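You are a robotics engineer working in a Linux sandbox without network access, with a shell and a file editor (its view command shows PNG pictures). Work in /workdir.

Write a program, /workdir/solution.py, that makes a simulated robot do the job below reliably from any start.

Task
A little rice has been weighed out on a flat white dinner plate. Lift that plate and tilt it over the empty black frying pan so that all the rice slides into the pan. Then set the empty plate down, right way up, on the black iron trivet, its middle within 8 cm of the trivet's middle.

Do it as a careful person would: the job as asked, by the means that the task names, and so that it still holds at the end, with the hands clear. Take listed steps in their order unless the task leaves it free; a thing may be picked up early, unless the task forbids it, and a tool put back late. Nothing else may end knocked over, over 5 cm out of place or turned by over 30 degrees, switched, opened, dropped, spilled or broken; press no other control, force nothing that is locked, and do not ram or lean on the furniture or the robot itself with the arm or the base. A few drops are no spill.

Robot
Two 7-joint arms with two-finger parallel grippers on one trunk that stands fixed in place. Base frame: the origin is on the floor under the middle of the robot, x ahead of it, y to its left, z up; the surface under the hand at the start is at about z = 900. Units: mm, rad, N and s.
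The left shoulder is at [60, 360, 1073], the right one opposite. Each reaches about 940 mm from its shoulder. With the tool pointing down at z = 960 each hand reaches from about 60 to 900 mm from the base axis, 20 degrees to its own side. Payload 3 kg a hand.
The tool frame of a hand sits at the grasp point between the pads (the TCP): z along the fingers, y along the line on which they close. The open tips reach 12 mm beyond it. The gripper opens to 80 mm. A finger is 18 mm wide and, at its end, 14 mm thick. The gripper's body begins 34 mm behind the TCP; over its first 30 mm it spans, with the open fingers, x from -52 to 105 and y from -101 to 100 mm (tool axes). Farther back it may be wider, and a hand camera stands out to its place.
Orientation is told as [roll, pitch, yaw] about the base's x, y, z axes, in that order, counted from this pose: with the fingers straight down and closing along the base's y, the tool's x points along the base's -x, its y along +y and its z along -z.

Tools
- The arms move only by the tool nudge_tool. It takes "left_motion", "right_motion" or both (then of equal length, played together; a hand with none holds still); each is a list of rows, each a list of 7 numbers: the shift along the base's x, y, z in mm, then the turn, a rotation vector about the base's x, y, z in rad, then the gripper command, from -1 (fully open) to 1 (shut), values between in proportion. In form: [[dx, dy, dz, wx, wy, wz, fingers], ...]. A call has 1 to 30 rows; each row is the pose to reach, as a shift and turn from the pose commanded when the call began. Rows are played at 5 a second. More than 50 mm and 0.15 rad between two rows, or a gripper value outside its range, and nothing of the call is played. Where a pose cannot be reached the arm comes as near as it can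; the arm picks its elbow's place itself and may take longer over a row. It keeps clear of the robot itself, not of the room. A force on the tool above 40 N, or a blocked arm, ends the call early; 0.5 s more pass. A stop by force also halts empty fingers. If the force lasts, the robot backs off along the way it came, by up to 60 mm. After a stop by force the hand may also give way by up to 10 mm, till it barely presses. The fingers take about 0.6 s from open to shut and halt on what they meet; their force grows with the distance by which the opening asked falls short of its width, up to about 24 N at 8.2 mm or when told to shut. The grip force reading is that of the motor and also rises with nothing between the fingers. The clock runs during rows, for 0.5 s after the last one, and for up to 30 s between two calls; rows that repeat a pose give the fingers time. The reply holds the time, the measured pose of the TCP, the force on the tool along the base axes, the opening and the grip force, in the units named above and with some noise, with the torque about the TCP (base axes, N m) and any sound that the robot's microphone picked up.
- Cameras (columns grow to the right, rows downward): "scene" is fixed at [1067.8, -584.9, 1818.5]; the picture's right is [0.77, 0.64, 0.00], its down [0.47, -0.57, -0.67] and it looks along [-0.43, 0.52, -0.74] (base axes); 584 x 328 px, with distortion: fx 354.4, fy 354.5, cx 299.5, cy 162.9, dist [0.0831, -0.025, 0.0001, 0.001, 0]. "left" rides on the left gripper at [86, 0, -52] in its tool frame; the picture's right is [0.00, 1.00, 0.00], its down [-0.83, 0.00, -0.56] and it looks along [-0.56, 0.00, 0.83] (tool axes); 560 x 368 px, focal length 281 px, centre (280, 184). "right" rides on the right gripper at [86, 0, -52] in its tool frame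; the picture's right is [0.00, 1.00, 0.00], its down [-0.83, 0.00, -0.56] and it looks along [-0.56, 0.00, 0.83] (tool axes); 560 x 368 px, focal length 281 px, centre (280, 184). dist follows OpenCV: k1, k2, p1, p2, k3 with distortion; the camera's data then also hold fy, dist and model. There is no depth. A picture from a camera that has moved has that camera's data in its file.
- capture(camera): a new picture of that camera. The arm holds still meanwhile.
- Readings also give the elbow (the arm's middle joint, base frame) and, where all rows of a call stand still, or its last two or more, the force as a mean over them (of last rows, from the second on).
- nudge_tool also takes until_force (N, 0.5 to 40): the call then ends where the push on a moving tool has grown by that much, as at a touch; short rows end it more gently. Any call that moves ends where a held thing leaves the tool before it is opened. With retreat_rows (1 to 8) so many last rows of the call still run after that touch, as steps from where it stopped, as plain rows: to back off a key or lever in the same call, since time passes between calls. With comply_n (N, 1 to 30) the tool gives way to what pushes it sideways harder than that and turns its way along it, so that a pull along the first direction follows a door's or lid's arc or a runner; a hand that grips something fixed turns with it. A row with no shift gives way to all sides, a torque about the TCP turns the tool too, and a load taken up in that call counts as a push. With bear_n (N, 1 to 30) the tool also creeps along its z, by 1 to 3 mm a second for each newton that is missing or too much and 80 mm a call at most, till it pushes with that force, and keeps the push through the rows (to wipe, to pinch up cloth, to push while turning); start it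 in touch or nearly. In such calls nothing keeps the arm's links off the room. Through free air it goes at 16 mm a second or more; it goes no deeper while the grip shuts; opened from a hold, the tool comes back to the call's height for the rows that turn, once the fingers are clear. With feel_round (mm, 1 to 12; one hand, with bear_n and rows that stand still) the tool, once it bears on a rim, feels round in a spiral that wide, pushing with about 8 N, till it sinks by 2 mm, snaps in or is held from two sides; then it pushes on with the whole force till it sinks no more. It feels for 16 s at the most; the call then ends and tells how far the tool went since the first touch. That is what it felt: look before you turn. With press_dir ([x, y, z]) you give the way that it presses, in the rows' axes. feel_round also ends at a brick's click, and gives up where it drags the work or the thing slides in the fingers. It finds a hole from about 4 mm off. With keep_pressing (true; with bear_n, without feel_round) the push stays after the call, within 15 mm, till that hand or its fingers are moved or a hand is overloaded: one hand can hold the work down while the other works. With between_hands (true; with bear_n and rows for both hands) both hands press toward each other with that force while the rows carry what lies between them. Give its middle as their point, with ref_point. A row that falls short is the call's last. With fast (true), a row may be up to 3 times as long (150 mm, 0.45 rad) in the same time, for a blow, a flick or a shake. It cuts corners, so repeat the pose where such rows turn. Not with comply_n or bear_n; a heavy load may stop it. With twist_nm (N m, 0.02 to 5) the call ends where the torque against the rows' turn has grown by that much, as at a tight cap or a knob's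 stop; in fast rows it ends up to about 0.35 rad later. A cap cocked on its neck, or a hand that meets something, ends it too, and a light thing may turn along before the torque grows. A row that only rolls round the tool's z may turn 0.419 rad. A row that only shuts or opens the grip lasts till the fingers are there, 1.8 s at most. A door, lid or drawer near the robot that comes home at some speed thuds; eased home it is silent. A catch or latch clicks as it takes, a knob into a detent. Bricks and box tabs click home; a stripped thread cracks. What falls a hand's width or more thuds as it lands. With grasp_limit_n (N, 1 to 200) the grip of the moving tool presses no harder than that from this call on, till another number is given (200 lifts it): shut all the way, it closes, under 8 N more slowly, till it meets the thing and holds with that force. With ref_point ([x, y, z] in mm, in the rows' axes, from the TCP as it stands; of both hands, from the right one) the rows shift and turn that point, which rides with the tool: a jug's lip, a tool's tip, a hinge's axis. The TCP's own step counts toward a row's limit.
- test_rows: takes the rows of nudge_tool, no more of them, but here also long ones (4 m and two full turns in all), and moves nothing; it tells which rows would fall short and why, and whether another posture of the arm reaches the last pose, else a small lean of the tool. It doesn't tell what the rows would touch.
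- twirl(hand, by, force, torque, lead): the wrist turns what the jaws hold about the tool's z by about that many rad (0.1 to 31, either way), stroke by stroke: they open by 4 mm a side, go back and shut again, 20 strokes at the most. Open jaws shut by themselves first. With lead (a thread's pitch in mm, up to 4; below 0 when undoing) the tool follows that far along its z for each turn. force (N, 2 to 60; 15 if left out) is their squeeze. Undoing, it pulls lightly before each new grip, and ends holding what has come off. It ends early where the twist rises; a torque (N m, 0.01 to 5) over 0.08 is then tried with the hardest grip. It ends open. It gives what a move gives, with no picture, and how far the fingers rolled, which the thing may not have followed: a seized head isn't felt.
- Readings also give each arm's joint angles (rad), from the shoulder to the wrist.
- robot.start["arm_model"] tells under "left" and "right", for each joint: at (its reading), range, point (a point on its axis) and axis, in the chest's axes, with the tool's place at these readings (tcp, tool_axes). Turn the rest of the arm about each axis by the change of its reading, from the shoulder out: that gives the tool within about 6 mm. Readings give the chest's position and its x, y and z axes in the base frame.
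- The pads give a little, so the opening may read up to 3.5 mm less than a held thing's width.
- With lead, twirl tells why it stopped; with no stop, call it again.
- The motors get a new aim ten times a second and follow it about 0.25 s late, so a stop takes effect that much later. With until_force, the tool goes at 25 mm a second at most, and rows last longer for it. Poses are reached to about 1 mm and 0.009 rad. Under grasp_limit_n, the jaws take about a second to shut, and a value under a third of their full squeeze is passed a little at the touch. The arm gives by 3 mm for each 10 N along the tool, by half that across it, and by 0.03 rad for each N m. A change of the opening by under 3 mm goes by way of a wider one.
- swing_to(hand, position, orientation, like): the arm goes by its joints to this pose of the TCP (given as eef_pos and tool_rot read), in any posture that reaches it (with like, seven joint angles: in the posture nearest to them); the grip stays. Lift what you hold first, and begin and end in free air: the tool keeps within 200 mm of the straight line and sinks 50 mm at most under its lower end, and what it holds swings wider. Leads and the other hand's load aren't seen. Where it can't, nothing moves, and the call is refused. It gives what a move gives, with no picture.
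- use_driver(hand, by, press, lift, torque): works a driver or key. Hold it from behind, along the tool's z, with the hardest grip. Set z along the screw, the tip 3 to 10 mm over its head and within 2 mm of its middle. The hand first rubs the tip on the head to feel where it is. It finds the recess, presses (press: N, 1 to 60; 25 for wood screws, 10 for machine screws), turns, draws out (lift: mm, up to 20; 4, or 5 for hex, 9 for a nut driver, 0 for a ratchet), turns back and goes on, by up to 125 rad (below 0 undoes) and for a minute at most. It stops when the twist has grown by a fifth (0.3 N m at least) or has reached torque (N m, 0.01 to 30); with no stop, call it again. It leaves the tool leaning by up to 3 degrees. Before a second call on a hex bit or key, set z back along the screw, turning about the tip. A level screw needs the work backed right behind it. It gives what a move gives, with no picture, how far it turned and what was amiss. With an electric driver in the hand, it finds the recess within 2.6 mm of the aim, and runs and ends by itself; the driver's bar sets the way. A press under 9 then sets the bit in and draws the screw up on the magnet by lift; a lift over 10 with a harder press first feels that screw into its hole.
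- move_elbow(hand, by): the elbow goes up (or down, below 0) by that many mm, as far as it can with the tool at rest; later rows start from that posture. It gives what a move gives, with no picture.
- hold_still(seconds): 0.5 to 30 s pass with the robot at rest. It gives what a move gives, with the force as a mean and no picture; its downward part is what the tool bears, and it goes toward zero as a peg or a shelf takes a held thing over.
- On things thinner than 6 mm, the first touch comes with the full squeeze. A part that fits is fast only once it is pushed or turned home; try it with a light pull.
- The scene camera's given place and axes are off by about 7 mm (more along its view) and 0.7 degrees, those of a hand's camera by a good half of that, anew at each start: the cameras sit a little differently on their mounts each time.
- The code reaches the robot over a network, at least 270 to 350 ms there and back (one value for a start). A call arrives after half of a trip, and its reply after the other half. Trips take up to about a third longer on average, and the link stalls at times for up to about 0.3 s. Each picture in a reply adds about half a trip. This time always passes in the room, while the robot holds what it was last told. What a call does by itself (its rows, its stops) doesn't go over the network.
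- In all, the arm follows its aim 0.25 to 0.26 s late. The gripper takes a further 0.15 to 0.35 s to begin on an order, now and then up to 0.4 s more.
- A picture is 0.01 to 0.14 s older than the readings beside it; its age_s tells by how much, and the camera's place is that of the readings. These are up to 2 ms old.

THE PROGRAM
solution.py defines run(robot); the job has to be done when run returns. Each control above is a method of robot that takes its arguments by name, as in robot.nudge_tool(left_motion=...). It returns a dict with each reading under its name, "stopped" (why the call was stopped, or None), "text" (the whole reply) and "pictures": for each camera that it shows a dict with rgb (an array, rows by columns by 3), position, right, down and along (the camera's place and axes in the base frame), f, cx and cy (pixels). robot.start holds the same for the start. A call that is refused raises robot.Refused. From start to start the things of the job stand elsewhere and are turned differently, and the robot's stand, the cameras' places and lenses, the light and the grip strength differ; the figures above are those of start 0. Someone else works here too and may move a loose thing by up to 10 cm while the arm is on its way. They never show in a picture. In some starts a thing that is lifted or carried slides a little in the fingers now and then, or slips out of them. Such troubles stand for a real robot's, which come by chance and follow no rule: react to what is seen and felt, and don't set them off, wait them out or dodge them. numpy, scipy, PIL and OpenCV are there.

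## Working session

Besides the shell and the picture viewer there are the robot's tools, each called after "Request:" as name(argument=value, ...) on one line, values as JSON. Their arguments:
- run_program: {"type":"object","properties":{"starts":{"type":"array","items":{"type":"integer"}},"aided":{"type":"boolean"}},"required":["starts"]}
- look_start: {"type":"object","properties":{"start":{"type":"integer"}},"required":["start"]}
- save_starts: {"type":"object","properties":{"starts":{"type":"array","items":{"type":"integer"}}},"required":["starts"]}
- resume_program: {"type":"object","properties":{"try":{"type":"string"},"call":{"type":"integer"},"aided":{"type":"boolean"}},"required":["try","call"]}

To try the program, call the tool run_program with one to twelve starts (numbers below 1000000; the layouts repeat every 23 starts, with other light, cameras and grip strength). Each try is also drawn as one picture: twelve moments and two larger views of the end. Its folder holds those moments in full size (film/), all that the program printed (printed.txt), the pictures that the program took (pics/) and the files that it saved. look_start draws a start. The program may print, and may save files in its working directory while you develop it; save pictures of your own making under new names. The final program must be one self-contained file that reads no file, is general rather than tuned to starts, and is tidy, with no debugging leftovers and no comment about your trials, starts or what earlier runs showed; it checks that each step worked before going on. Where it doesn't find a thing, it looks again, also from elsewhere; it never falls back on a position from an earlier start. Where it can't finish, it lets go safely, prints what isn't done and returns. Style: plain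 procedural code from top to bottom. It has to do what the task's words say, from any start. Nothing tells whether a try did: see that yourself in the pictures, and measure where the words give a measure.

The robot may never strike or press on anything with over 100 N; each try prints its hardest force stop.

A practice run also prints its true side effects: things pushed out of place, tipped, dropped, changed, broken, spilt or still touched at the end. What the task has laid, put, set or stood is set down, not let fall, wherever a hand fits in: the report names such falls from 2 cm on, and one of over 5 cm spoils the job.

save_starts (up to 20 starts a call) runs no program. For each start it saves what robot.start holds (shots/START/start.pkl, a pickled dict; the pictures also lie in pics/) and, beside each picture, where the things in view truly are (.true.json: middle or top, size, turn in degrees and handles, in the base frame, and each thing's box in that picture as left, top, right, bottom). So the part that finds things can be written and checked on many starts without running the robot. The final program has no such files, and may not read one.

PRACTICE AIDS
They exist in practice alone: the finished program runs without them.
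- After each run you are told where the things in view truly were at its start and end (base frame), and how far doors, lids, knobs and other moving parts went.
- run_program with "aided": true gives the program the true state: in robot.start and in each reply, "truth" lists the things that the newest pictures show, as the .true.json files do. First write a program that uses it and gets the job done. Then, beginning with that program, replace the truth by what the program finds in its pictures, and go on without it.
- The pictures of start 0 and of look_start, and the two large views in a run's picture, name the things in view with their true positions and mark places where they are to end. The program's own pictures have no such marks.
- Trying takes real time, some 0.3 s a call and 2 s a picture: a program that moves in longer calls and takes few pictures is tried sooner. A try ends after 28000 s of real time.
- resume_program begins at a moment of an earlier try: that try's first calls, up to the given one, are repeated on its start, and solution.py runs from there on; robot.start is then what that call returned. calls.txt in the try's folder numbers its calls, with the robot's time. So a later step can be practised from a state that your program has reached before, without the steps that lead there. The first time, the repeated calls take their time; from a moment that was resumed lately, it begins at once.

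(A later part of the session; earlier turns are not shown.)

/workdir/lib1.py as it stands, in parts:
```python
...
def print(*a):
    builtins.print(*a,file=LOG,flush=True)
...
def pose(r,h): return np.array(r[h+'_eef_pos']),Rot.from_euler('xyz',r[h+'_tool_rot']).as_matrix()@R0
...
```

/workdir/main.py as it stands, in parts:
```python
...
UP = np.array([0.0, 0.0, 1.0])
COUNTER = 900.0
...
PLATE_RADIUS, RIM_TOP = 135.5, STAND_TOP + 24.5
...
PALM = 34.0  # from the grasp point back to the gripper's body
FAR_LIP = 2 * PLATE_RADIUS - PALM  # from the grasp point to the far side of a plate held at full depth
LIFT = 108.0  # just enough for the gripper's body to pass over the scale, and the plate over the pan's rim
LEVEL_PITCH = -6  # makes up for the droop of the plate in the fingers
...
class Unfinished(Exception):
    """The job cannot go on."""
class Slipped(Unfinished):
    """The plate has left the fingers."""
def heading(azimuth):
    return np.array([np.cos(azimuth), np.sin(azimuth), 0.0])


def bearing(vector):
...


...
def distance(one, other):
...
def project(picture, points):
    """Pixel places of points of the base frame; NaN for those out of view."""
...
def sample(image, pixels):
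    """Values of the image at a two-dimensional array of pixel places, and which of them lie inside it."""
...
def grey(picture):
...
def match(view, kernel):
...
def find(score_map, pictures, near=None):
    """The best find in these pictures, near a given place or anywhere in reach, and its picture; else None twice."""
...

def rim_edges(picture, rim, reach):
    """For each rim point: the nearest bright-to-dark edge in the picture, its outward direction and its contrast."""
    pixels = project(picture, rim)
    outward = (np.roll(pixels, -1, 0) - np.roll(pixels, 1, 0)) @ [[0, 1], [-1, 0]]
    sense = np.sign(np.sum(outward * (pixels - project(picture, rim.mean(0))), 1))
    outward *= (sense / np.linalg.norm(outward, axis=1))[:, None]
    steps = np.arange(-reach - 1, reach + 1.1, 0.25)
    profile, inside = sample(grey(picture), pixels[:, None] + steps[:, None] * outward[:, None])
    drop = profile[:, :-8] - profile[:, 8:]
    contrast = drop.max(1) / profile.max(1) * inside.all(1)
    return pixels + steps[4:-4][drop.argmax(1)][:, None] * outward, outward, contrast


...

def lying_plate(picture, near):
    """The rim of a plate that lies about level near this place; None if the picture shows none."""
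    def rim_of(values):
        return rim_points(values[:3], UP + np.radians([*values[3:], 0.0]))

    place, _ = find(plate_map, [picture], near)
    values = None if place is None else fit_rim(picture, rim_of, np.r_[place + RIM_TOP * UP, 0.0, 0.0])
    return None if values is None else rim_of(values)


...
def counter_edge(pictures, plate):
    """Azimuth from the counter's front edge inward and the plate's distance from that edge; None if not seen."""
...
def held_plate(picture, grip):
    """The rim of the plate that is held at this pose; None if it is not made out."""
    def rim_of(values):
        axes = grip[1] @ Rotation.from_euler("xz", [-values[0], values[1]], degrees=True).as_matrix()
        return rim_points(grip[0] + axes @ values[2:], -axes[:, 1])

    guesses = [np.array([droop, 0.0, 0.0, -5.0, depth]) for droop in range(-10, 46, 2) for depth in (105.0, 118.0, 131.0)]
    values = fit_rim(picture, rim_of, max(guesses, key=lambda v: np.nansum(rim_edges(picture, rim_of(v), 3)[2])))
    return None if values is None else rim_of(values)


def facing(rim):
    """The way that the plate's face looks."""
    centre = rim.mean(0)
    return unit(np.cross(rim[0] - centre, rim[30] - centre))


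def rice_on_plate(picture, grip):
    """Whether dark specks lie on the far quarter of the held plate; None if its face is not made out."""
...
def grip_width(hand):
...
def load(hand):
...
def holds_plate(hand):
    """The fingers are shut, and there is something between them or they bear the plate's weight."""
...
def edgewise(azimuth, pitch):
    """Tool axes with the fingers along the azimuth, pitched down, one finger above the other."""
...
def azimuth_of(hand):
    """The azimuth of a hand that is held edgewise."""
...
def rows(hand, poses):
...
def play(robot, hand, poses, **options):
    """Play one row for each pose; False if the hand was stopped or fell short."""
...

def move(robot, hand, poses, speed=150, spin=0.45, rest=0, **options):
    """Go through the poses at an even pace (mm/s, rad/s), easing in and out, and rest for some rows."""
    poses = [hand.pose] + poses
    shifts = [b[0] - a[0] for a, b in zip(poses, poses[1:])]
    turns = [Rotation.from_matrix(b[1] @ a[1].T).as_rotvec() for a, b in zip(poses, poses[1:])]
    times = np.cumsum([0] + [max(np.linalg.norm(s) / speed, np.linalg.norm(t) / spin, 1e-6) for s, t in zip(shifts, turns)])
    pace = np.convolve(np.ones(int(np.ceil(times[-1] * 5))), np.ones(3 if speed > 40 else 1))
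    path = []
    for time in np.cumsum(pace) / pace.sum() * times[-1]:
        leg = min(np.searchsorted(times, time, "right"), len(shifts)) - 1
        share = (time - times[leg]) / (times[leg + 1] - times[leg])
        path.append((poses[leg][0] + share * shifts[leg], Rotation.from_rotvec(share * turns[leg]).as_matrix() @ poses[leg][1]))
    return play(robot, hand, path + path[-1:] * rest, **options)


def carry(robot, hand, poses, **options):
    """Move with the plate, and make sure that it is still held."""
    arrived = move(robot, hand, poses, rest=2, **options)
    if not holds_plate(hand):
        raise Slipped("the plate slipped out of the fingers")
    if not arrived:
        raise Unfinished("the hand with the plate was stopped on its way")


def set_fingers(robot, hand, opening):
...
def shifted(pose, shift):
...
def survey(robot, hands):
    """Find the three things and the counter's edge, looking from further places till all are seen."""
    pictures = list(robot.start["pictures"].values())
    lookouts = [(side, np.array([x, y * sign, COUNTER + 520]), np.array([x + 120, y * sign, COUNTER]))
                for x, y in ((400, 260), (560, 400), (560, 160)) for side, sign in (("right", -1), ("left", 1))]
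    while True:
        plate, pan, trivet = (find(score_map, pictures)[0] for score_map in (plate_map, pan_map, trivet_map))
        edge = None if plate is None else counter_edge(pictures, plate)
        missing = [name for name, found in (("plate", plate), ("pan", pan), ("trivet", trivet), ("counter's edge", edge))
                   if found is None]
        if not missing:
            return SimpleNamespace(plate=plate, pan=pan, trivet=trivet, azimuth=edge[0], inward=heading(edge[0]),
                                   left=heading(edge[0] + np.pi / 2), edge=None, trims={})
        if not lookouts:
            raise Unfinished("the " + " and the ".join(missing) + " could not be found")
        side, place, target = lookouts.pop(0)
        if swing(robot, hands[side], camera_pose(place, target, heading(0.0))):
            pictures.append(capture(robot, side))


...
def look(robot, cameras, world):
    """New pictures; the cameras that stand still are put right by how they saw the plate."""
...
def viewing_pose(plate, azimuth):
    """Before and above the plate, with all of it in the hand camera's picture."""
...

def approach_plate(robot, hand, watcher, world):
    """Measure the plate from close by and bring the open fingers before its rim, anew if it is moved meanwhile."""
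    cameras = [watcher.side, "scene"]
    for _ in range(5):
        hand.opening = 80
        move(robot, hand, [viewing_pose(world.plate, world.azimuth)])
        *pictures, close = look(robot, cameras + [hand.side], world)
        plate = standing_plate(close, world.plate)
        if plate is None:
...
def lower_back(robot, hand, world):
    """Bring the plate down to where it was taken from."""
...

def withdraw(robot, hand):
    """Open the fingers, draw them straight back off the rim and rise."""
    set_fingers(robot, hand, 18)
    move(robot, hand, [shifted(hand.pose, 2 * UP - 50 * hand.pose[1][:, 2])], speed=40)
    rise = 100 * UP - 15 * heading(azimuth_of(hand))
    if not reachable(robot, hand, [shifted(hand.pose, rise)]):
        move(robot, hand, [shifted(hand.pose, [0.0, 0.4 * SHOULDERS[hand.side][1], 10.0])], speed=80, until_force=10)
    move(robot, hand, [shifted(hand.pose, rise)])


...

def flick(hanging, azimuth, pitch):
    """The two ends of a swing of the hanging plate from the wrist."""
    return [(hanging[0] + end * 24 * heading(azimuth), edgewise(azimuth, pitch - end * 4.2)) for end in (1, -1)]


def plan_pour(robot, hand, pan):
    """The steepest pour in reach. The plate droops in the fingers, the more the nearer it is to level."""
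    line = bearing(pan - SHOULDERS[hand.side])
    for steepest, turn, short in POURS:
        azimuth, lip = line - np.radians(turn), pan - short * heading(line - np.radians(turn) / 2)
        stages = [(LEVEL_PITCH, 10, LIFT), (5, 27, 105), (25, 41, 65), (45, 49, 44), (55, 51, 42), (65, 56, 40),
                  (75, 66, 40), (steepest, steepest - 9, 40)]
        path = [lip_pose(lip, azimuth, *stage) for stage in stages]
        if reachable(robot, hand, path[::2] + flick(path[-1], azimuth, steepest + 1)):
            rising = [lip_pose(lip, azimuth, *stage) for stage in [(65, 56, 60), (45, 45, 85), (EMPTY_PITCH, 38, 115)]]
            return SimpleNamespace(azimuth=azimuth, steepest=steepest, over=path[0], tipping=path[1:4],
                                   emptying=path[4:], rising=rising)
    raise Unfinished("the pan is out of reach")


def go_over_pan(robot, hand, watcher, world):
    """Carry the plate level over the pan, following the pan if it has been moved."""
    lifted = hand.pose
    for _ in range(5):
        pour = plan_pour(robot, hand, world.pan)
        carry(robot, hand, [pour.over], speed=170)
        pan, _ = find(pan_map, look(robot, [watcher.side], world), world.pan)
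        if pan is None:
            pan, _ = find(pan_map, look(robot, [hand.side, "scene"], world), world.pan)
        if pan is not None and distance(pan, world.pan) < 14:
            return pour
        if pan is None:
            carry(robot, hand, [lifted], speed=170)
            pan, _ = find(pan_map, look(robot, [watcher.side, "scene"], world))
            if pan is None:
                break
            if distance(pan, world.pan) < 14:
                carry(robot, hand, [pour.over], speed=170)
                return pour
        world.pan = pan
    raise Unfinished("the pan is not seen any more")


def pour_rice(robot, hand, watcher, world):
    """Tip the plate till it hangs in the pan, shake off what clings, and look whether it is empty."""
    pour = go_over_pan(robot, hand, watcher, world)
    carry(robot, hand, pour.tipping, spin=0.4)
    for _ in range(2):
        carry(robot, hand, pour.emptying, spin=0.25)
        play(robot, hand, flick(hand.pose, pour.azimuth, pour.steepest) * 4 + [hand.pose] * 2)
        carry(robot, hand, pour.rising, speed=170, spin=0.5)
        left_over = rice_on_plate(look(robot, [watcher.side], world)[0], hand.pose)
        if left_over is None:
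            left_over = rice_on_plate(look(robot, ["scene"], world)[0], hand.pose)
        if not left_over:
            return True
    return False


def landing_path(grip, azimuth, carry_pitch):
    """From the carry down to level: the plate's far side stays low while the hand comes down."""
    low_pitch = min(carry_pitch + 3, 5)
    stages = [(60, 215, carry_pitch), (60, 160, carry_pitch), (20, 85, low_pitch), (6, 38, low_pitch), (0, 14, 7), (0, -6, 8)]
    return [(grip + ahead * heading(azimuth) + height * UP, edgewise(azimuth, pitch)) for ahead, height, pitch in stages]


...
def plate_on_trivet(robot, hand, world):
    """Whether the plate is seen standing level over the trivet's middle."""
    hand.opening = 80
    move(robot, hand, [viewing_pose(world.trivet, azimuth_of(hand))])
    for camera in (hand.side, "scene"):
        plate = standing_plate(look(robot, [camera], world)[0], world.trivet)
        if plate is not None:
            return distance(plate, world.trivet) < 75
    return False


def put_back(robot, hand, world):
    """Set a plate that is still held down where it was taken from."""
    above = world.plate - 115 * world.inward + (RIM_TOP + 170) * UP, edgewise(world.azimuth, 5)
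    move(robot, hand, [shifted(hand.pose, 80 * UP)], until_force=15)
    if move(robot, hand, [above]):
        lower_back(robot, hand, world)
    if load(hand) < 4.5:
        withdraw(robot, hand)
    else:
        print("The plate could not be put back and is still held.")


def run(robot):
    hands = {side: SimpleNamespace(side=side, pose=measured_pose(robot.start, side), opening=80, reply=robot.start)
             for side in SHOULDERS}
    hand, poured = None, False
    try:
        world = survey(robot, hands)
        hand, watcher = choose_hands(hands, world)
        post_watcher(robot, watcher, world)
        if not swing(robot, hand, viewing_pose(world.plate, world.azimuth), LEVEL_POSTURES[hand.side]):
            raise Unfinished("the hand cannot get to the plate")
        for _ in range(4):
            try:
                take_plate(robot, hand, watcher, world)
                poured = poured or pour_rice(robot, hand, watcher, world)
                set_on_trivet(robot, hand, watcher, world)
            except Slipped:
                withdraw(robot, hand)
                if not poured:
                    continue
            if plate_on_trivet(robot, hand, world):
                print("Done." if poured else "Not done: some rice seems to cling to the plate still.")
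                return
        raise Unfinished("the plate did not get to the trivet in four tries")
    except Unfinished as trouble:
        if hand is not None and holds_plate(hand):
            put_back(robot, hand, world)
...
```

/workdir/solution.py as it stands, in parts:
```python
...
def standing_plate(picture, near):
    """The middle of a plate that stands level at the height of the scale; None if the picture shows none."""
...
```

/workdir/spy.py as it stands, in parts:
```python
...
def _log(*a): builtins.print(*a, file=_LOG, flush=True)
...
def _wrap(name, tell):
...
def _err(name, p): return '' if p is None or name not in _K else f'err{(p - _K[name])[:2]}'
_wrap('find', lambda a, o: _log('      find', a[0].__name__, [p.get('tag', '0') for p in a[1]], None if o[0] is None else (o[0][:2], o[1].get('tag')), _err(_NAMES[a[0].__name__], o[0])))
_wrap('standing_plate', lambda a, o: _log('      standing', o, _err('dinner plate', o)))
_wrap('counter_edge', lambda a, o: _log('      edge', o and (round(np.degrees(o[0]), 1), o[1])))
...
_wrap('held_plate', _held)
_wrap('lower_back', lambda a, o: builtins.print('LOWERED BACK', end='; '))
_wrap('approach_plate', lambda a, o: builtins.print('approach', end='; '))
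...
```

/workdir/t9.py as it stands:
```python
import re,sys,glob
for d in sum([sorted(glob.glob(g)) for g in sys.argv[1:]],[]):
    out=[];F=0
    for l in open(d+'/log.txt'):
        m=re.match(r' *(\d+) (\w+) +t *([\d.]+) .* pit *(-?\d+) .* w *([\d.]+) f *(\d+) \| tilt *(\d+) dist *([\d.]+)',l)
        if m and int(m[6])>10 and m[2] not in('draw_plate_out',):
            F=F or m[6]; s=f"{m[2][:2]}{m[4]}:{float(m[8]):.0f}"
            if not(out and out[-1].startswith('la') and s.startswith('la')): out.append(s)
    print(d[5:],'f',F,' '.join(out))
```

```bash
cd /workdir && python - <<'E'
s=open('main.py').read()
def rep(a,b):
    global s
    assert s.count(a)==1,a
    s=s.replace(a,b)
def cut(a,b,new):
    global s
    i=s.index(a); j=s.index(b,i); s=s[:i]+new+s[j:]
rep("edge=None, trims={})","edge=None, rim_top=RIM_TOP, trims={})")
cut('def approach_plate','def withdraw','''def measure_plate(robot, hand, watcher, world):
    """Find the plate's middle and the height of its near rim from close by; gives the still cameras' pictures."""
    for _ in range(4):
        hand.opening = 80
        move(robot, hand, [viewing_pose(world.plate, world.azimuth)])
        *pictures, close = look(robot, [watcher.side, "scene", hand.side], world)
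        rim = lying_plate(close, world.plate)
        if rim is None:
            plate, _ = find(plate_map, pictures + [close])
            world.plate = world.plate - 40 * world.left if plate is None else plate
            continue
        world.plate, world.rim_top = rim.mean(0) * [1, 1, 0], rim[np.argmin(rim @ world.inward), 2]
        if hand.side not in world.trims and world.rim_top > RIM_TOP - 11:
            world.trims[hand.side], world.rim_top = (RIM_TOP - world.rim_top) * UP, RIM_TOP
        if world.edge is None:
            edge = counter_edge(pictures + [close], world.plate)
            if edge is None:
                continue
            world.edge = world.plate @ world.inward - edge[1]
        if world.plate @ world.inward - world.edge > 165 or facing(rim)[2] < np.cos(np.radians(16)):
            raise Unfinished("the plate lies where the fingers cannot get under its rim")
        return pictures
    raise Unfinished("the plate is not seen lying near the counter's edge")


def approach_plate(robot, hand, watcher, world):
    """Bring the open fingers before the plate's rim; False if the plate has been moved meanwhile."""
    before = [find(plate_map, [picture], world.plate)[0] for picture in measure_plate(robot, hand, watcher, world)]
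    hand.opening = 16
    axes = edgewise(world.azimuth, 12)
    before_rim = world.plate - 115 * world.inward + (world.rim_top + 0.5) * UP - 45 * axes[:, 2], axes
    if not move(robot, hand, [shifted(before_rim, 70 * UP - 15 * world.inward), before_rim]):
        return False
    cameras = [watcher.side, "scene"]
    after = [find(plate_map, [picture], world.plate)[0] for picture in look(robot, cameras, world)]
    if any(a is not None and b is not None and distance(a, b) > 9 for a, b in zip(before, after)):
        return False
    for camera, seen in zip(cameras, after):
        if seen is not None:
            world.trims.setdefault(camera, world.plate - seen)
    return True


def draw_plate_out(robot, hand, world):
    """Pinch the rim and draw the plate out over the scale's front, so that a finger fits deep under it."""
    at_rim = shifted(hand.pose, 45 * hand.pose[1][:, 2])
    move(robot, hand, [at_rim], speed=25, until_force=6)
    if distance(hand.pose[0], at_rim[0]) > 7:
        return False
    set_fingers(robot, hand, 0)
    if not 0.8 < grip_width(hand) < 8:
        return False
    # The plate's foot is steered to the left, past the scale's button.
    aside = 0.5 if world.rim_top > RIM_TOP - 11 else 0.0
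    pull = max(0.0, world.plate @ world.inward - world.edge - 81) * (aside * world.left - world.inward)
    pinch = hand.pose
    move(robot, hand, [shifted(pinch, pull)], speed=40)
    world.plate = world.plate + (hand.pose[0] - pinch[0]) * [1, 1, 0]
    return grip_width(hand) > 0.8


def grip_deep(robot, hand, world):
    """Slide the fingers in till the rim meets the palm, and shut them on the plate's thick part."""
    set_fingers(robot, hand, 18)
    deep = world.plate - (PLATE_RADIUS - PALM - 6) * world.inward + (world.rim_top - 9.3) * UP, edgewise(world.azimuth, 3)
    if not move(robot, hand, [shifted(deep, 2 * UP - 17 * world.inward)], speed=25, spin=0.3, until_force=8):
        return False
    move(robot, hand, [deep], speed=15, until_force=6)
    set_fingers(robot, hand, 0)
    return grip_width(hand) > 4.0


def lay_down(robot, hand, world):
    """Lower the plate by feel where it is, with its rim drawn out past the counter's edge."""
    place = hand.pose[0] * [1, 1, 0]
    place += (world.edge - 25 - place @ world.inward) * world.inward
    axes = edgewise(world.azimuth, 8)
    if move(robot, hand, [(place + (COUNTER + 130) * UP, axes), (place + (COUNTER + 90) * UP, axes)], speed=50):
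        move(robot, hand, [(place + (COUNTER + 18) * UP, axes)], speed=25, until_force=6)


def check_level(robot, hand, watcher, world, least_width=0.8):
    """Make sure that the full plate has not sagged in the fingers, else lay it down; gives the picture taken."""
    picture = look(robot, [watcher.side], world)[0]
    rim = held_plate(picture, hand.pose)
    if load(hand) < 5.0:
        play(robot, hand, [hand.pose] * 4)
    sagged = rim is not None and facing(rim) @ heading(azimuth_of(hand)) > np.sin(np.radians(21))
    if sagged or load(hand) < 4.3 or grip_width(hand) < least_width:
        if grip_width(hand) > 0.8:
            lay_down(robot, hand, world)
        raise Slipped("the plate slid in the fingers")
    return picture


def take_plate(robot, hand, watcher, world):
    """Get a deep grip on the plate and lift it."""
    for _ in range(4):
        if approach_plate(robot, hand, watcher, world):
            if draw_plate_out(robot, hand, world) and grip_deep(robot, hand, world):
                grip = hand.pose[0]
                carry(robot, hand, [(grip + 40 * UP, edgewise(world.azimuth, -3))], speed=45)
                carry(robot, hand, [(grip * [1, 1, 0] + CARRY_HEIGHT * UP, edgewise(world.azimuth, LEVEL_PITCH))], speed=80)
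                pan, _ = find(pan_map, [check_level(robot, hand, watcher, world, least_width=2.2)], world.pan)
                world.pan = world.pan if pan is None else pan
                return
            world.edge -= 5
        withdraw(robot, hand)
    raise Unfinished("the fingers got no hold of the plate")


''')
rep("LIFT = 108.0  # just enough for the gripper's body to pass over the scale, and the plate over the pan's rim","CARRY_HEIGHT = COUNTER + 141  # just enough for the gripper's body to pass over the scale")
rep("(LEVEL_PITCH, 10, LIFT)","(LEVEL_PITCH, 10, 107)")
rep('''def flick(hanging, azimuth, pitch):
    """The two ends of a swing of the hanging plate from the wrist."""
    return [(hanging[0] + end * 24 * heading(azimuth), edgewise(azimuth, pitch - end * 4.2)) for end in (1, -1)]
''','''def flick(hanging, azimuth, pitch, strength=1.0):
    """The two ends of a swing of the hanging plate from the wrist."""
    return [(hanging[0] + end * 24 * heading(azimuth), edgewise(azimuth, pitch - end * 4.2)) for end in (strength, -strength)]
''')
cut('def go_over_pan','def landing_path','''def go_over_pan(robot, hand, watcher, world):
    """Carry the plate level over the pan, following the pan if it has been moved."""
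    lifted = hand.pose
    for _ in range(4):
        pour = plan_pour(robot, hand, world.pan)
        legs = int(distance(hand.pose[0], pour.over[0]) > 110) + 1
        for left in range(legs, 0, -1):
            carry(robot, hand, [between(hand.pose, pour.over, 1 / left)], speed=120)
            picture = check_level(robot, hand, watcher, world)
        pan, _ = find(pan_map, [picture], world.pan)
        if pan is None:
            pan, _ = find(pan_map, look(robot, [hand.side, "scene"], world), world.pan)
        if pan is None:
            carry(robot, hand, [lifted], speed=120)
            pan, _ = find(pan_map, look(robot, [watcher.side, "scene"], world))
            if pan is None:
                raise Unfinished("the pan is not seen any more")
            if distance(pan, world.pan) < 18:
                carry(robot, hand, [pour.over], speed=120)
        if distance(pan, world.pan) < 18:
            return pour
        world.pan = pan
    raise Unfinished("the pan does not stay in its place")


def pour_rice(robot, hand, watcher, world):
    """Tip the plate till it hangs in the pan, shake off what clings, and look whether it is empty."""
    pour = go_over_pan(robot, hand, watcher, world)
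    carry(robot, hand, pour.tipping, spin=0.4)
    for _ in range(2):
        carry(robot, hand, pour.emptying, spin=0.25)
        # Held by its thick part, the plate hangs less steeply and needs a harder shake; that grip also bears it.
        tilt = pour.steepest - (21 if grip_width(hand) > 4.4 else 12)
        shake = flick(hand.pose, pour.azimuth, pour.steepest, np.interp(tilt, [82, 90], [1.0, 0.6]))
        play(robot, hand, shake * 3 + [hand.pose] * 2)
        carry(robot, hand, pour.rising, speed=170, spin=0.5)
        left_over = rice_on_plate(look(robot, [watcher.side], world)[0], hand.pose)
        if left_over is None:
            left_over = rice_on_plate(look(robot, ["scene"], world)[0], hand.pose)
        if not left_over:
            return True
    return False


''')
cut('def move(robot','def carry(','''def between(start, end, share):
    turn = Rotation.from_matrix(end[1] @ start[1].T).as_rotvec()
    return start[0] + share * (end[0] - start[0]), Rotation.from_rotvec(share * turn).as_matrix() @ start[1]


def move(robot, hand, poses, speed=150, spin=0.45, rest=0, **options):
    """Go through the poses at an even pace (mm/s, rad/s), easing in and out, and rest for some rows."""
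    legs = list(zip([hand.pose] + poses, poses))
    times = np.cumsum([0] + [max(np.linalg.norm(b[0] - a[0]) / speed, Rotation.from_matrix(b[1] @ a[1].T).magnitude() / spin, 1e-6)
                             for a, b in legs])
    pace = np.convolve(np.ones(int(np.ceil(times[-1] * 5))), np.ones(3 if speed > 40 else 1))
    path = []
    for time in np.cumsum(pace) / pace.sum() * times[-1]:
        leg = min(np.searchsorted(times, time, "right"), len(legs)) - 1
        path.append(between(*legs[leg], (time - times[leg]) / (times[leg + 1] - times[leg])))
    return play(robot, hand, path + path[-1:] * rest, **options)


''')
rep('''        plate = standing_plate(look(robot, [camera], world)[0], world.trivet)
        if plate is not None:
            return distance(plate, world.trivet) < 75
''','''        rim = lying_plate(look(robot, [camera], world)[0], world.trivet)
        if rim is not None:
            world.plate = rim.mean(0) * [1, 1, 0]
            return distance(world.plate, world.trivet) < 75 and facing(rim)[2] > np.cos(np.radians(5))
''')
rep('''    above = world.plate - 115 * world.inward + (RIM_TOP + 170) * UP, edgewise(world.azimuth, 5)
    move(robot, hand, [shifted(hand.pose, 80 * UP)], until_force=15)
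    if move(robot, hand, [above]):
        lower_back(robot, hand, world)
''','''    above = world.plate - 108 * world.inward + (COUNTER + 200) * UP, edgewise(world.azimuth, 5)
    move(robot, hand, [shifted(hand.pose, 60 * UP)], until_force=15)
    if move(robot, hand, [above]) and holds_plate(hand):
        lay_down(robot, hand, world)
''')
rep('''            except Slipped:
                withdraw(robot, hand)
                if not poured:
                    continue
''','''            except Slipped as trouble:
                print(f"Taking the plate anew: {trouble}.")
                withdraw(robot, hand)
                continue
''')
open('main.py','w').write(s)
p=open('spy.py').read()
p=p.replace("_wrap('standing_plate', lambda a, o: _log('      standing', o, _err('dinner plate', o)))","_wrap('lying_plate', lambda a, o: _log('      lying', None if o is None else (o.mean(0), 'tilt', round(np.degrees(np.arccos(facing(o)[2]))), _err('dinner plate', o.mean(0)))))")
p=p.replace("_wrap('lower_back', lambda a, o: builtins.print('LOWERED BACK', end='; '))","_wrap('lay_down', lambda a, o: builtins.print('LAID DOWN', end='; '))")
open('spy.py','w').write(p)
E
python -m pyflakes main.py 2>/dev/null; python -c "import main"; cat main.py spy.py > solution.py; wc -l main.py
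```

```text
761 main.py
```

Request:
run_program(starts=[17,12,11,23,24,25,26,27], aided=true)

```text
start 17: the program ran to its end; ended at 99 s after 49 calls; force stops 0; side effects: none; picture: runs/019_start17/film.png
truly, at the start (base frame, mm): dinner plate middle [699.0, 79.0, 930.0], turned -135.0 degrees; frying pan middle [578.0, -281.0, 943.0], turned -45.0 degrees; trivet top [924.0, 275.0, 918.0], turned -30.0 degrees; chilli middle [820.0, -141.0, 939.0], turned 25.0 degrees; kitchen scale middle [686.0, 92.0, 909.0], turned -135.0 degrees; kitchen scale tare button middle [586.0, 114.0, 919.0], slid to -0.0 (shut 0.0, open 2.0)
truly, at the end (base frame, mm): dinner plate middle [917.0, 277.0, 930.0], turned -136.0 degrees; frying pan middle [578.0, -281.0, 943.0], turned -45.0 degrees; trivet top [924.0, 275.0, 918.0], turned -31.0 degrees; trivet middle [924.0, 275.0, 909.0], turned -31.0 degrees; kitchen scale middle [686.0, 92.0, 909.0], turned -135.0 degrees; kitchen scale tare button middle [586.0, 114.0, 919.0], slid to -0.0 (shut 0.0, open 2.0)
truly, parts that move: kitchen scale tare button slides from 0 (shut) to 2 (open) mm: -0 at the start, -0 to -0 on the way, -0 at the end; left crockery cupboard door turns from 0 (shut) to 108 (open) degrees: 0 at the start, 0 to 0 on the way, 0 at the end
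approach; pour 100; rice False; Done.

start 12: the program ran to its end; ended at 101 s after 49 calls; force stops 0; side effects: none; picture: runs/019_start12/film.png
truly, at the start (base frame, mm): dinner plate middle [663.0, 44.0, 930.0], turned -135.0 degrees; frying pan middle [394.0, -274.0, 943.0], turned -130.0 degrees; trivet top [878.0, 294.0, 918.0], turned 126.0 degrees; chilli middle [785.0, -177.0, 939.0], turned 25.0 degrees; kitchen scale middle [651.0, 57.0, 909.0], turned -135.0 degrees
truly, at the end (base frame, mm): dinner plate middle [889.0, 294.0, 930.0], turned -135.0 degrees; frying pan middle [394.0, -274.0, 943.0], turned -130.0 degrees; trivet top [878.0, 294.0, 918.0], turned 126.0 degrees; trivet middle [878.0, 294.0, 909.0], turned 126.0 degrees; kitchen scale middle [651.0, 57.0, 909.0], turned -135.0 degrees
truly, parts that move: kitchen scale tare button slides from 0 (shut) to 2 (open) mm: -0 at the start, -0 to -0 on the way, -0 at the end; left crockery cupboard door turns from 0 (shut) to 108 (open) degrees: 0 at the start, 0 to 0 on the way, 0 at the end
approach; pour 104; rice False; Done.

start 11: the program ran to its end; ended at 108 s after 51 calls; force stops 0; side effects: none; picture: runs/019_start11/film.png
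truly, at the start (base frame, mm): dinner plate middle [663.0, 115.0, 930.0], turned -135.0 degrees; frying pan middle [439.0, -207.0, 943.0], turned -66.0 degrees; trivet top [882.0, 317.0, 918.0], turned 2.0 degrees; chilli middle [785.0, -106.0, 939.0], turned 25.0 degrees; kitchen scale middle [651.0, 127.0, 909.0], turned -135.0 degrees
truly, at the end (base frame, mm): dinner plate middle [872.0, 326.0, 930.0], turned -135.0 degrees; frying pan middle [439.0, -207.0, 943.0], turned -66.0 degrees; trivet top [882.0, 317.0, 918.0], turned 2.0 degrees; trivet middle [882.0, 317.0, 909.0], turned 2.0 degrees; kitchen scale middle [651.0, 127.0, 909.0], turned -135.0 degrees
truly, parts that move: kitchen scale tare button slides from 0 (shut) to 2 (open) mm: -0 at the start, -0 to -0 on the way, -0 at the end; left crockery cupboard door turns from 0 (shut) to 108 (open) degrees: 0 at the start, 0 to 0 on the way, 0 at the end
approach; pour 104; rice False; Done.

start 23: the program ran to its end; ended at 108 s after 51 calls; force stops 0; side effects: none; picture: runs/019_start23/film.png
truly, at the start (base frame, mm): dinner plate middle [663.0, 115.0, 930.0], turned -135.0 degrees; frying pan middle [543.0, -246.0, 943.0], turned -45.0 degrees; trivet top [870.0, 347.0, 918.0], turned 92.0 degrees
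truly, at the end (base frame, mm): dinner plate middle [860.0, 351.0, 930.0], turned -136.0 degrees; frying pan middle [543.0, -246.0, 943.0], turned -45.0 degrees; trivet top [870.0, 347.0, 918.0], turned 92.0 degrees; trivet middle [870.0, 347.0, 909.0], turned 92.0 degrees; kitchen scale tare button middle [551.0, 149.0, 919.0], slid to -0.0 (shut 0.0, open 2.0); kitchen scale middle [651.0, 127.0, 909.0], turned -135.0 degrees
truly, parts that move: kitchen scale tare button slides from 0 (shut) to 2 (open) mm: -0 at the start, -0 to -0 on the way, -0 at the end; left crockery cupboard door turns from 0 (shut) to 108 (open) degrees: 0 at the start, 0 to 0 on the way, 0 at the end
approach; pour 104; rice False; Done.

start 24: the program ran to its end; ended at 100 s after 48 calls; force stops 0; side effects: none; picture: runs/019_start24/film.png
truly, at the start (base frame, mm): dinner plate middle [699.0, 79.0, 930.0], turned -135.0 degrees; frying pan middle [565.0, -257.0, 943.0], turned -40.0 degrees; trivet top [907.0, 312.0, 918.0], turned 118.0 degrees; chilli middle [820.0, -141.0, 939.0], turned 25.0 degrees
truly, at the end (base frame, mm): dinner plate middle [904.0, 319.0, 930.0], turned -135.0 degrees; frying pan middle [565.0, -257.0, 943.0], turned -40.0 degrees; trivet top [907.0, 312.0, 918.0], turned 118.0 degrees; trivet middle [907.0, 312.0, 909.0], turned 118.0 degrees; kitchen scale middle [686.0, 92.0, 909.0], turned -135.0 degrees
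truly, parts that move: kitchen scale tare button slides from 0 (shut) to 2 (open) mm: -0 at the start, -0 to -0 on the way, -0 at the end; left crockery cupboard door turns from 0 (shut) to 108 (open) degrees: 0 at the start, 0 to 0 on the way, 0 at the end
approach; pour 104; rice False; Done.

start 25: the program ran to its end; ended at 119 s after 52 calls; force stops 0; side effects: none; picture: runs/019_start25/film.png
truly, at the start (base frame, mm): dinner plate middle [663.0, 115.0, 930.0], turned -135.0 degrees; frying pan middle [462.0, -305.0, 943.0], turned -63.0 degrees; trivet top [868.0, 313.0, 918.0], turned 45.0 degrees
truly, at the end (base frame, mm): dinner plate middle [855.0, 325.0, 930.0], turned -134.0 degrees; frying pan middle [462.0, -305.0, 943.0], turned -63.0 degrees; trivet top [868.0, 313.0, 918.0], turned 45.0 degrees; trivet middle [868.0, 313.0, 909.0], turned 45.0 degrees; kitchen scale tare button middle [551.0, 149.0, 919.0], slid to -0.0 (shut 0.0, open 2.0); kitchen scale middle [651.0, 127.0, 909.0], turned -135.0 degrees
truly, parts that move: left crockery cupboard door turns from 0 (shut) to 108 (open) degrees: 0 at the start, 0 to 0 on the way, 0 at the end; kitchen scale tare button slides from 0 (shut) to 2 (open) mm: -0 at the start, -0 to -0 on the way, -0 at the end
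approach; pour 104; rice True; rice False; Done.

start 26: the program ran to its end; ended at 99 s after 47 calls; force stops 0; side effects: none; picture: runs/019_start26/film.png
truly, at the start (base frame, mm): dinner plate middle [663.0, 115.0, 930.0], turned -135.0 degrees; frying pan middle [426.0, -225.0, 943.0], turned -136.0 degrees; trivet top [900.0, 390.0, 918.0], turned 127.0 degrees; kitchen scale middle [651.0, 127.0, 909.0], turned -135.0 degrees; chilli middle [785.0, -106.0, 939.0], turned 25.0 degrees
truly, at the end (base frame, mm): dinner plate middle [894.0, 397.0, 930.0], turned -135.0 degrees; frying pan middle [426.0, -225.0, 943.0], turned -136.0 degrees; trivet top [900.0, 390.0, 918.0], turned 127.0 degrees; trivet middle [900.0, 390.0, 909.0], turned 127.0 degrees; kitchen scale middle [651.0, 127.0, 909.0], turned -135.0 degrees
truly, parts that move: kitchen scale tare button slides from 0 (shut) to 2 (open) mm: -0 at the start, -0 to -0 on the way, -0 at the end; left crockery cupboard door turns from 0 (shut) to 108 (open) degrees: 0 at the start, 0 to 0 on the way, 0 at the end
approach; pour 104; rice False; Done.

start 27: the program ran to its end; ended at 108 s after 54 calls; force stops 0; side effects: none; picture: runs/019_start27/film.png
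truly, at the start (base frame, mm): dinner plate middle [663.0, 115.0, 930.0], turned -135.0 degrees; frying pan middle [432.0, -195.0, 943.0], turned 134.0 degrees; trivet top [905.0, 331.0, 918.0], turned -14.0 degrees; kitchen scale middle [651.0, 127.0, 909.0], turned -135.0 degrees
truly, at the end (base frame, mm): dinner plate middle [893.0, 337.0, 930.0], turned -134.0 degrees; frying pan middle [432.0, -195.0, 943.0], turned 134.0 degrees; trivet top [905.0, 331.0, 918.0], turned -14.0 degrees; trivet middle [905.0, 331.0, 909.0], turned -14.0 degrees; kitchen scale middle [651.0, 127.0, 909.0], turned -135.0 degrees
truly, parts that move: kitchen scale tare button slides from 0 (shut) to 2 (open) mm: -0 at the start, -0 to -0 on the way, -0 at the end; left crockery cupboard door turns from 0 (shut) to 108 (open) degrees: 0 at the start, 0 to 0 on the way, 0 at the end
approach; pour 96; rice False; Done.
```

```bash
cd /workdir; python t9.py 'runs/019_*'; python t6.py 'runs/019_*/rice*.pkl' >/dev/null; grep -v "find \|test:" runs/019_start17/log.txt | sed -n '/16 grip/,/set_on/p' | cut -c1-130; grep -h HELD runs/019_*/log.txt | tr -s ' \n' ' '
```

```text
019_start11 f 23 gr4:100 ta-3:108 ta-6:108 go-6:108 go-6:107 po45:108 po104:109 po104:110 po25:111 se25:111 se25:111 la5:111
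019_start12 f 21 gr4:101 ta-2:108 ta-5:109 go-5:108 go-5:108 po45:110 po104:111 po104:111 po25:113 se25:112 se25:112 la5:112
019_start17 f 25 gr4:100 ta-3:108 ta-6:108 go-6:108 go-6:109 po45:110 po100:109 po100:110 po25:118 se25:118 se25:117 la5:122
019_start23 f 28 gr4:100 ta-3:100 ta-6:100 go-6:100 go-6:100 po45:101 po104:100 po104:101 po25:102 se25:102 se25:102 la5:102
019_start24 f 38 gr4:101 ta-3:101 ta-6:101 go-6:100 go-6:100 po45:100 po104:101 po104:101 po25:101 se25:102 se25:102 la5:102
019_start25 f 40 gr4:101 ta-3:100 ta-6:101 go-6:101 go-6:101 po45:101 po104:101 po104:101 po25:102 po104:102 po104:102 po104:103 po25:104 se25:104 se25:104 la5:104
019_start26 f 32 gr4:100 ta-3:100 ta-6:101 go-6:100 go-6:101 po45:100 po104:100 po104:101 po25:102 se25:102 se25:101 la5:102
019_start27 f 31 gr4:101 ta-3:101 ta-6:100 go-6:101 go-6:101 po45:102 po96:102 po96:107 po25:111 se25:112 se25:112 la5:111
 16 grip_deep        t 33.5 [613. 207. 932.] pit   4 Fz -0.2 T-0.52 w 8.5 f 25 | tilt  4 dist  99.9 side  1
 17 take_plate       t 36.2 [613. 208. 972.] pit  -3 Fz -6.3 T-0.66 w 9.0 f 26 | tilt  6 dist 108.4 side -0
 18 take_plate       t 38.8 [ 613.  207. 1040.] pit  -6 Fz -5.0 T-0.66 w 9.1 f 25 | tilt  4 dist 107.6 side -0
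      HELD (4, 113)
 23 go_over_pan      t 43.9 [ 596.  124. 1041.] pit  -6 Fz -5.4 T-0.65 w 9.7 f 25 | tilt  5 dist 108.2 side -0
      HELD (5, 116)
 25 go_over_pan      t 47.7 [ 580.   41. 1042.] pit  -6 Fz -6.0 T-0.66 w 9.7 f 25 | tilt  5 dist 108.6 side  0
      HELD (5, 116)
 27 pour_rice        t 52.8 [ 558.  -31. 1119.] pit  45 Fz -6.1 T-0.47 w 4.8 f 25 | tilt 40 dist 109.5 side  0
 28 pour_rice        t 58.6 [ 512. -183. 1177.] pit 100 Fz -5.9 T 0.04 w 3.0 f 25 | tilt 87 dist 109.3 side  0
 29 pour_rice        t 61.0 [ 511. -183. 1176.] pit 100 Fz -5.5 T 0.01 w 3.0 f 26 | tilt 87 dist 110.4 side -0
 30 pour_rice        t 65.5 [ 567.   -1. 1156.] pit  25 Fz -6.4 T-0.59 w 6.3 f 25 | tilt 29 dist 117.7 side  1
      HELD (29, 122)
      RICE False
 34 set_on_trivet    t 71.7 [ 645.  175. 1159.] pit  25 Fz -6.2 T-0.59 w 7.1 f 25 | tilt 31 dist 117.5 side  2
 HELD (4, 108) HELD (5, 103) HELD (6, 101) HELD (29, 105) HELD (10, 108) HELD (11, 97) HELD (11, 93) HELD (32, 100) HELD (4, 113) HELD (5, 116) HELD (5, 116) HELD (29, 122) HELD (-14, 171) HELD (-14, 92) HELD (-14, 89) HELD (17, 94) HELD (-13, 150) HELD (-14, 108) HELD (-14, 106) HELD (15, 107) HELD (-15, 87) HELD (-15, 140) HELD (-15, 107) HELD (14, 107) HELD (17, 89) HELD (-14, 137) HELD (-14, 97) HELD (-14, 101) HELD (17, 103) HELD (-13, 101) HELD (-13, 108) HELD (-13, 104) HELD (18, 112) 
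```

View /workdir/m0.png

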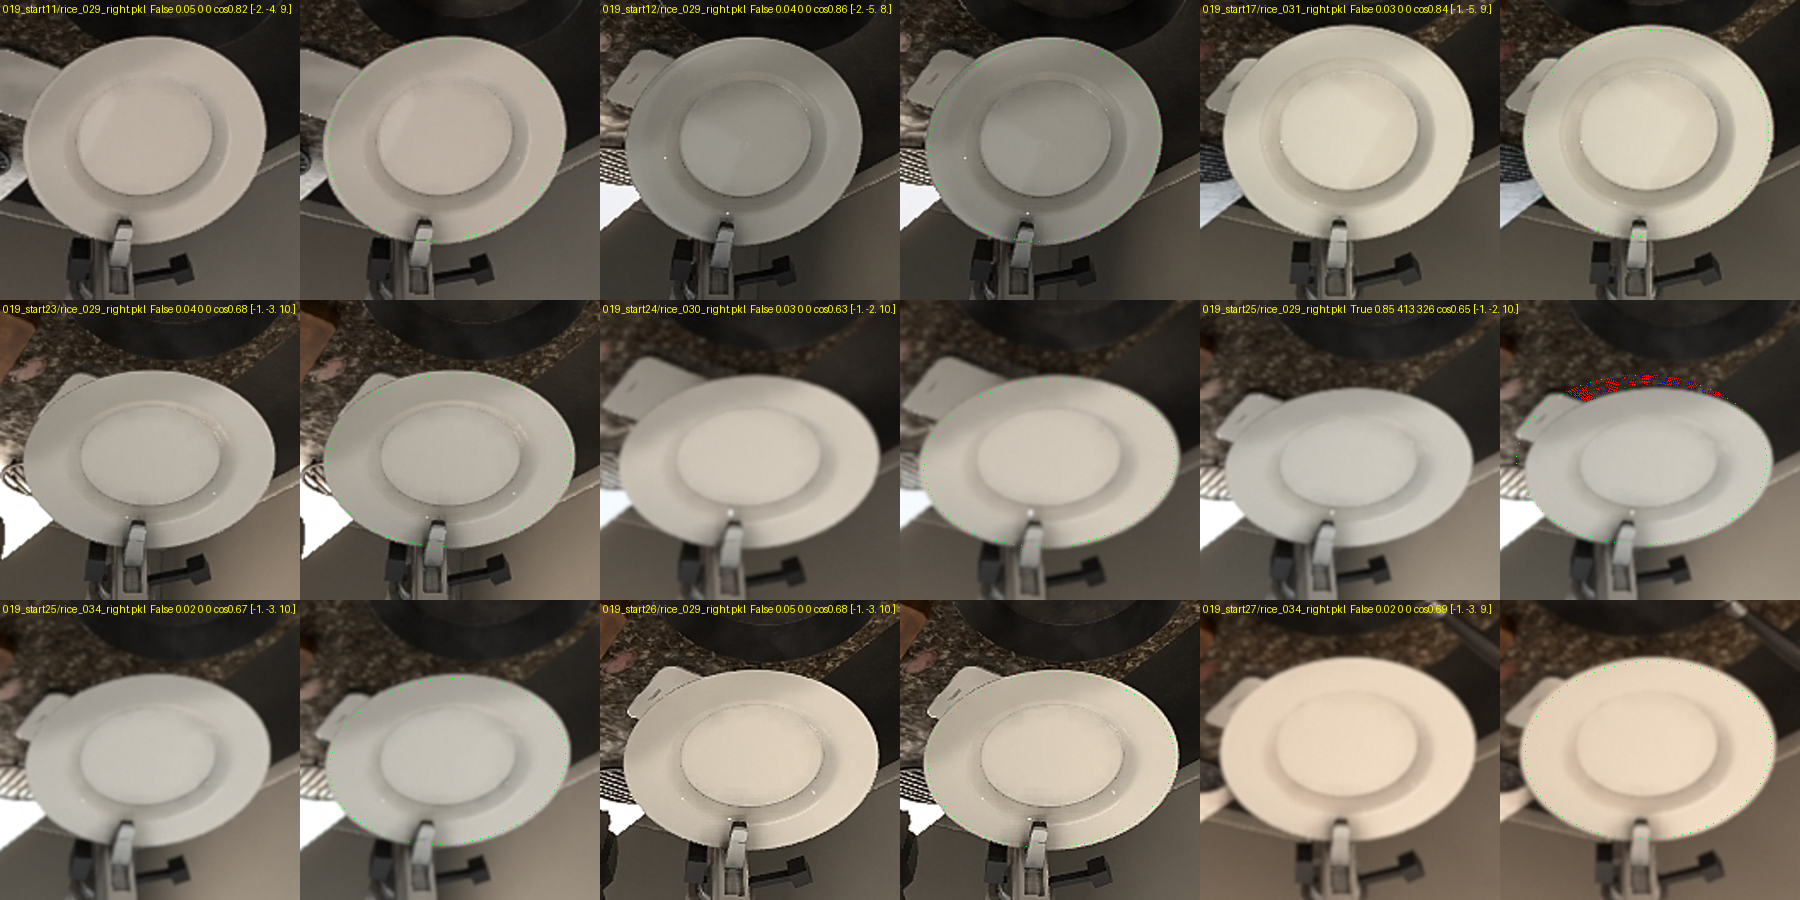

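```bash
cd /workdir && python - <<'E'
s=open('main.py').read()
def rep(a,b):
    global s
    assert s.count(a)==1,a
    s=s.replace(a,b)
def cut(a,b,new):
    global s
    i=s.index(a); j=s.index(b,i); s=s[:i]+new+s[j:]
cut('def rim_edges','def lying_plate','''def rim_edges(picture, image, rim, reach):
    """For each rim point: the best bright-to-dark edge within reach, its outward direction and its contrast."""
    pixels = project(picture, rim)
    outward = (np.roll(pixels, -1, 0) - np.roll(pixels, 1, 0)) @ [[0, 1], [-1, 0]]
    sense = np.sign(np.sum(outward * (pixels - project(picture, rim.mean(0))), 1))
    outward *= (sense / np.linalg.norm(outward, axis=1))[:, None]
    steps = np.arange(-reach - 1, reach + 1.1, 0.25)
    profile, inside = sample(image, pixels[:, None] + steps[:, None] * outward[:, None])
    drop = profile[:, :-8] - profile[:, 8:]
    contrast = drop.max(1) / profile.max(1) * inside.all(1)
    return pixels + steps[4:-4][drop.argmax(1)][:, None] * outward, outward, contrast


def fit_rim(picture, rim_of, guesses):
    """Adjust the likeliest guesses at rim_of's values till its rim lies on the plate's outline; None if none does."""
    def misses(change):
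        return np.nan_to_num(np.sum((project(picture, rim_of(values + change)) - edges) * outward, 1)[good], nan=9.0)

    image, best, most = grey(picture), None, 40
    for values in sorted(guesses, key=lambda v: -np.nansum(rim_edges(picture, image, rim_of(v), 3)[2]))[:4]:
        for reach, loss in ((8, "soft_l1"), (6, "soft_l1"), (3, "cauchy")):
            edges, outward, contrast = rim_edges(picture, image, rim_of(values), reach)
            good = contrast > 0.12
            if good.sum() < 40:
                break
            fit = least_squares(misses, np.zeros(5), bounds=(-25, 25), loss=loss, f_scale=0.5, max_nfev=12)
            values = values + fit.x
        else:
            if np.sum(np.abs(fit.fun) < 0.8) > most:
                best, most = rim_of(values), np.sum(np.abs(fit.fun) < 0.8)
    return best


''')
rep('''    values = None if place is None else fit_rim(picture, rim_of, np.r_[place + RIM_TOP * UP, 0.0, 0.0])
    return None if values is None else rim_of(values)
''','''    leans = [(0, 0), (8, 0), (-8, 0), (0, 8), (0, -8)]
    return None if place is None else fit_rim(picture, rim_of, [np.r_[place + RIM_TOP * UP, lean] for lean in leans])
''')
cut('    guesses = [np.array([droop','def facing','''    return fit_rim(picture, rim_of, [np.array([droop, 0.0, 0.0, sink, depth]) for droop in range(-10, 46, 3)
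                                     for sink in (-15.0, -5.0, 5.0) for depth in (104.0, 124.0)])


''')
open('main.py','w').write(s)
E
cat > t10.py <<'E'
from main import *
import pickle,glob,re,time,sys
for d in sum([sorted(glob.glob(g)) for g in sys.argv[1:]],[]):
    L={}
    for l in open(d+'/log.txt'):
        m=re.match(r' *(\d+) .*tilt *(\d+) dist *([\d.]+)',l)
        if m: L[int(m[1])]=(int(m[2]),float(m[3]))
    out=[]
    for f in sorted(glob.glob(d+'/held*.pkl')):
        pic,pose=pickle.load(open(f,'rb')); k=int(f.split('held_')[1][:3]); t=time.process_time(); o=held_plate(pic,pose); t=time.process_time()-t
        tr=L[max(j for j in L if j<k)]
        out.append('None' if o is None else '%3.0f/%2d d%3.0f/%3.0f %.2fs'%(np.degrees(np.arcsin(facing(o)@heading(bearing(pose[1][:,0])+np.pi/2))),tr[0],np.linalg.norm(o.mean(0)-pose[0]),tr[1],t))
    print(d[5:],' | '.join(out))
E
python t10.py 'runs/01[89]_*'; python t7.py | tail -9; python t6.py 'runs/01[6789]_*/rice*.pkl' | cut -c1-70
```

```text
018_start11   4/ 4 d108/107 0.25s |  32/33 d117/122 0.19s
018_start12   9/10 d108/108 0.23s |  49/50 d125/131 0.20s |   9/ 9 d105/107 0.19s
018_start16  10/ 9 d115/117 0.20s |  26/26 d125/125 0.19s
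018_start17   7/ 7 d111/108 0.19s
018_start2  -9/ 9 d119/100 0.28s |  23/23 d107/106 0.19s
018_start22 -14/14 d121/100 0.22s |  15/15 d104/101 0.19s
018_start4 -14/14 d 94/100 0.20s |  17/17 d 90/102 0.21s
019_start11   4/ 4 d108/108 0.20s |   5/ 6 d103/108 0.19s |   6/ 6 d101/107 0.19s |  29/29 d105/111 0.20s
019_start12  10/11 d107/109 0.22s |  11/12 d 97/108 0.22s |  11/12 d 93/108 0.22s |  32/33 d100/113 0.20s
019_start17   4/ 4 d113/108 0.20s |   5/ 5 d116/108 0.20s |   5/ 5 d116/109 0.21s |  29/29 d122/118 0.17s
019_start23 -14/14 d111/100 0.23s | -14/14 d 92/100 0.19s | -14/14 d 89/100 0.16s |  17/17 d 93/102 0.17s
019_start24 -13/15 d150/101 0.20s | -14/14 d109/100 0.16s | -14/14 d106/100 0.15s |  15/14 d107/101 0.17s
019_start25 -15/15 d 87/101 0.23s | -15/14 d109/101 0.22s | -15/14 d107/101 0.23s |  13/13 d 85/102 0.23s |  17/17 d 88/104 0.28s
019_start26 -14/14 d137/101 0.33s | -14/14 d 98/100 0.36s | -14/14 d101/101 0.28s |  17/17 d103/102 0.22s
019_start27 -13/14 d101/100 0.18s | -13/14 d107/101 0.21s | -13/14 d104/101 0.22s |  18/18 d112/111 0.22s
runs/018_start22/pics/007_left.png [ 2.9 -5.4] z 13.4 near 11.3 tilt 1.0
runs/018_start4/pics/007_left.png [4.3 4.4] z -0.8 near 0.0 tilt 0.6
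runs/017_start17/pics/036_left.png None
runs/017_start17/pics/040_left.png [ 4.7 -4.9] z -9.9 near -7.5 tilt 10.9
runs/017_start17/pics/044_left.png [ 4.7 -4.9] z -9.9 near -7.5 tilt 11.0
runs/017_start17/pics/048_left.png [ 4.7 -4.9] z -9.9 near -7.5 tilt 11.0
runs/018_start12/pics/065_left.png None
runs/018_start12/pics/070_left.png None
runs/018_start12/pics/074_left.png [3.1 1.7] z -1.1 near -6.1 tilt 5.2
runs/016_start1/rice_027_right.pkl False 0.01 0 0 cos0.85 [-2. -5.  9.
runs/016_start28/rice_033_left.pkl True 0.14 56 6 cos0.38 [ 2. -2. 10.
runs/016_start28/rice_038_left.pkl True 0.16 42 8 cos0.38 [ 2. -2. 10.
runs/016_start28/rice_043_left.pkl False 0.13 48 2 cos0.37 [ 2. -2. 10
runs/016_start30/rice_037_right.pkl False 0.05 0 0 cos0.67 [-1. -3. 10
runs/017_start16/rice_028_right.pkl False 0.02 0 0 cos0.74 [-1. -4.  9
runs/017_start19/rice_029_right.pkl False 0.05 0 0 cos0.67 [-1. -3. 10
runs/017_start5/rice_028_left.pkl False 0.12 25 1 cos0.32 [ 2. -2. 10.
runs/017_start5/rice_033_left.pkl False 0.12 34 0 cos0.25 [ 2. -3.  9.
runs/017_start7/rice_030_right.pkl False 0.06 0 0 cos0.81 [-1. -5.  9.
runs/018_start11/rice_031_right.pkl False 0.03 0 0 cos0.86 [-2. -5.  8
runs/018_start12/rice_043_right.pkl False 0.07 0 0 cos0.98 [-3. -7.  7
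runs/018_start16/rice_030_right.pkl False 0.01 0 0 cos0.80 [-1. -4.  9
runs/018_start2/rice_032_right.pkl False 0.02 0 0 cos0.74 [-2. -3.  9.
runs/018_start22/rice_028_right.pkl False 0.04 0 0 cos0.65 [-1. -2. 10
runs/018_start4/rice_035_right.pkl False 0.02 0 0 cos0.66 [-1. -3. 10.
runs/019_start11/rice_029_right.pkl False 0.05 0 0 cos0.82 [-2. -4.  9
runs/019_start12/rice_029_right.pkl False 0.04 0 0 cos0.86 [-2. -5.  8
runs/019_start17/rice_031_right.pkl False 0.03 0 0 cos0.84 [-1. -5.  9
runs/019_start23/rice_029_right.pkl False 0.04 0 0 cos0.69 [-1. -3. 10
runs/019_start24/rice_030_right.pkl False 0.03 0 0 cos0.63 [-1. -2. 10
runs/019_start25/rice_029_right.pkl False 0.02 0 0 cos0.61 [-1. -2. 10
runs/019_start25/rice_034_right.pkl False 0.02 0 0 cos0.67 [-1. -3. 10
runs/019_start26/rice_029_right.pkl False 0.05 0 0 cos0.68 [-1. -3. 10
runs/019_start27/rice_034_right.pkl False 0.02 0 0 cos0.69 [-1. -3.  9
```

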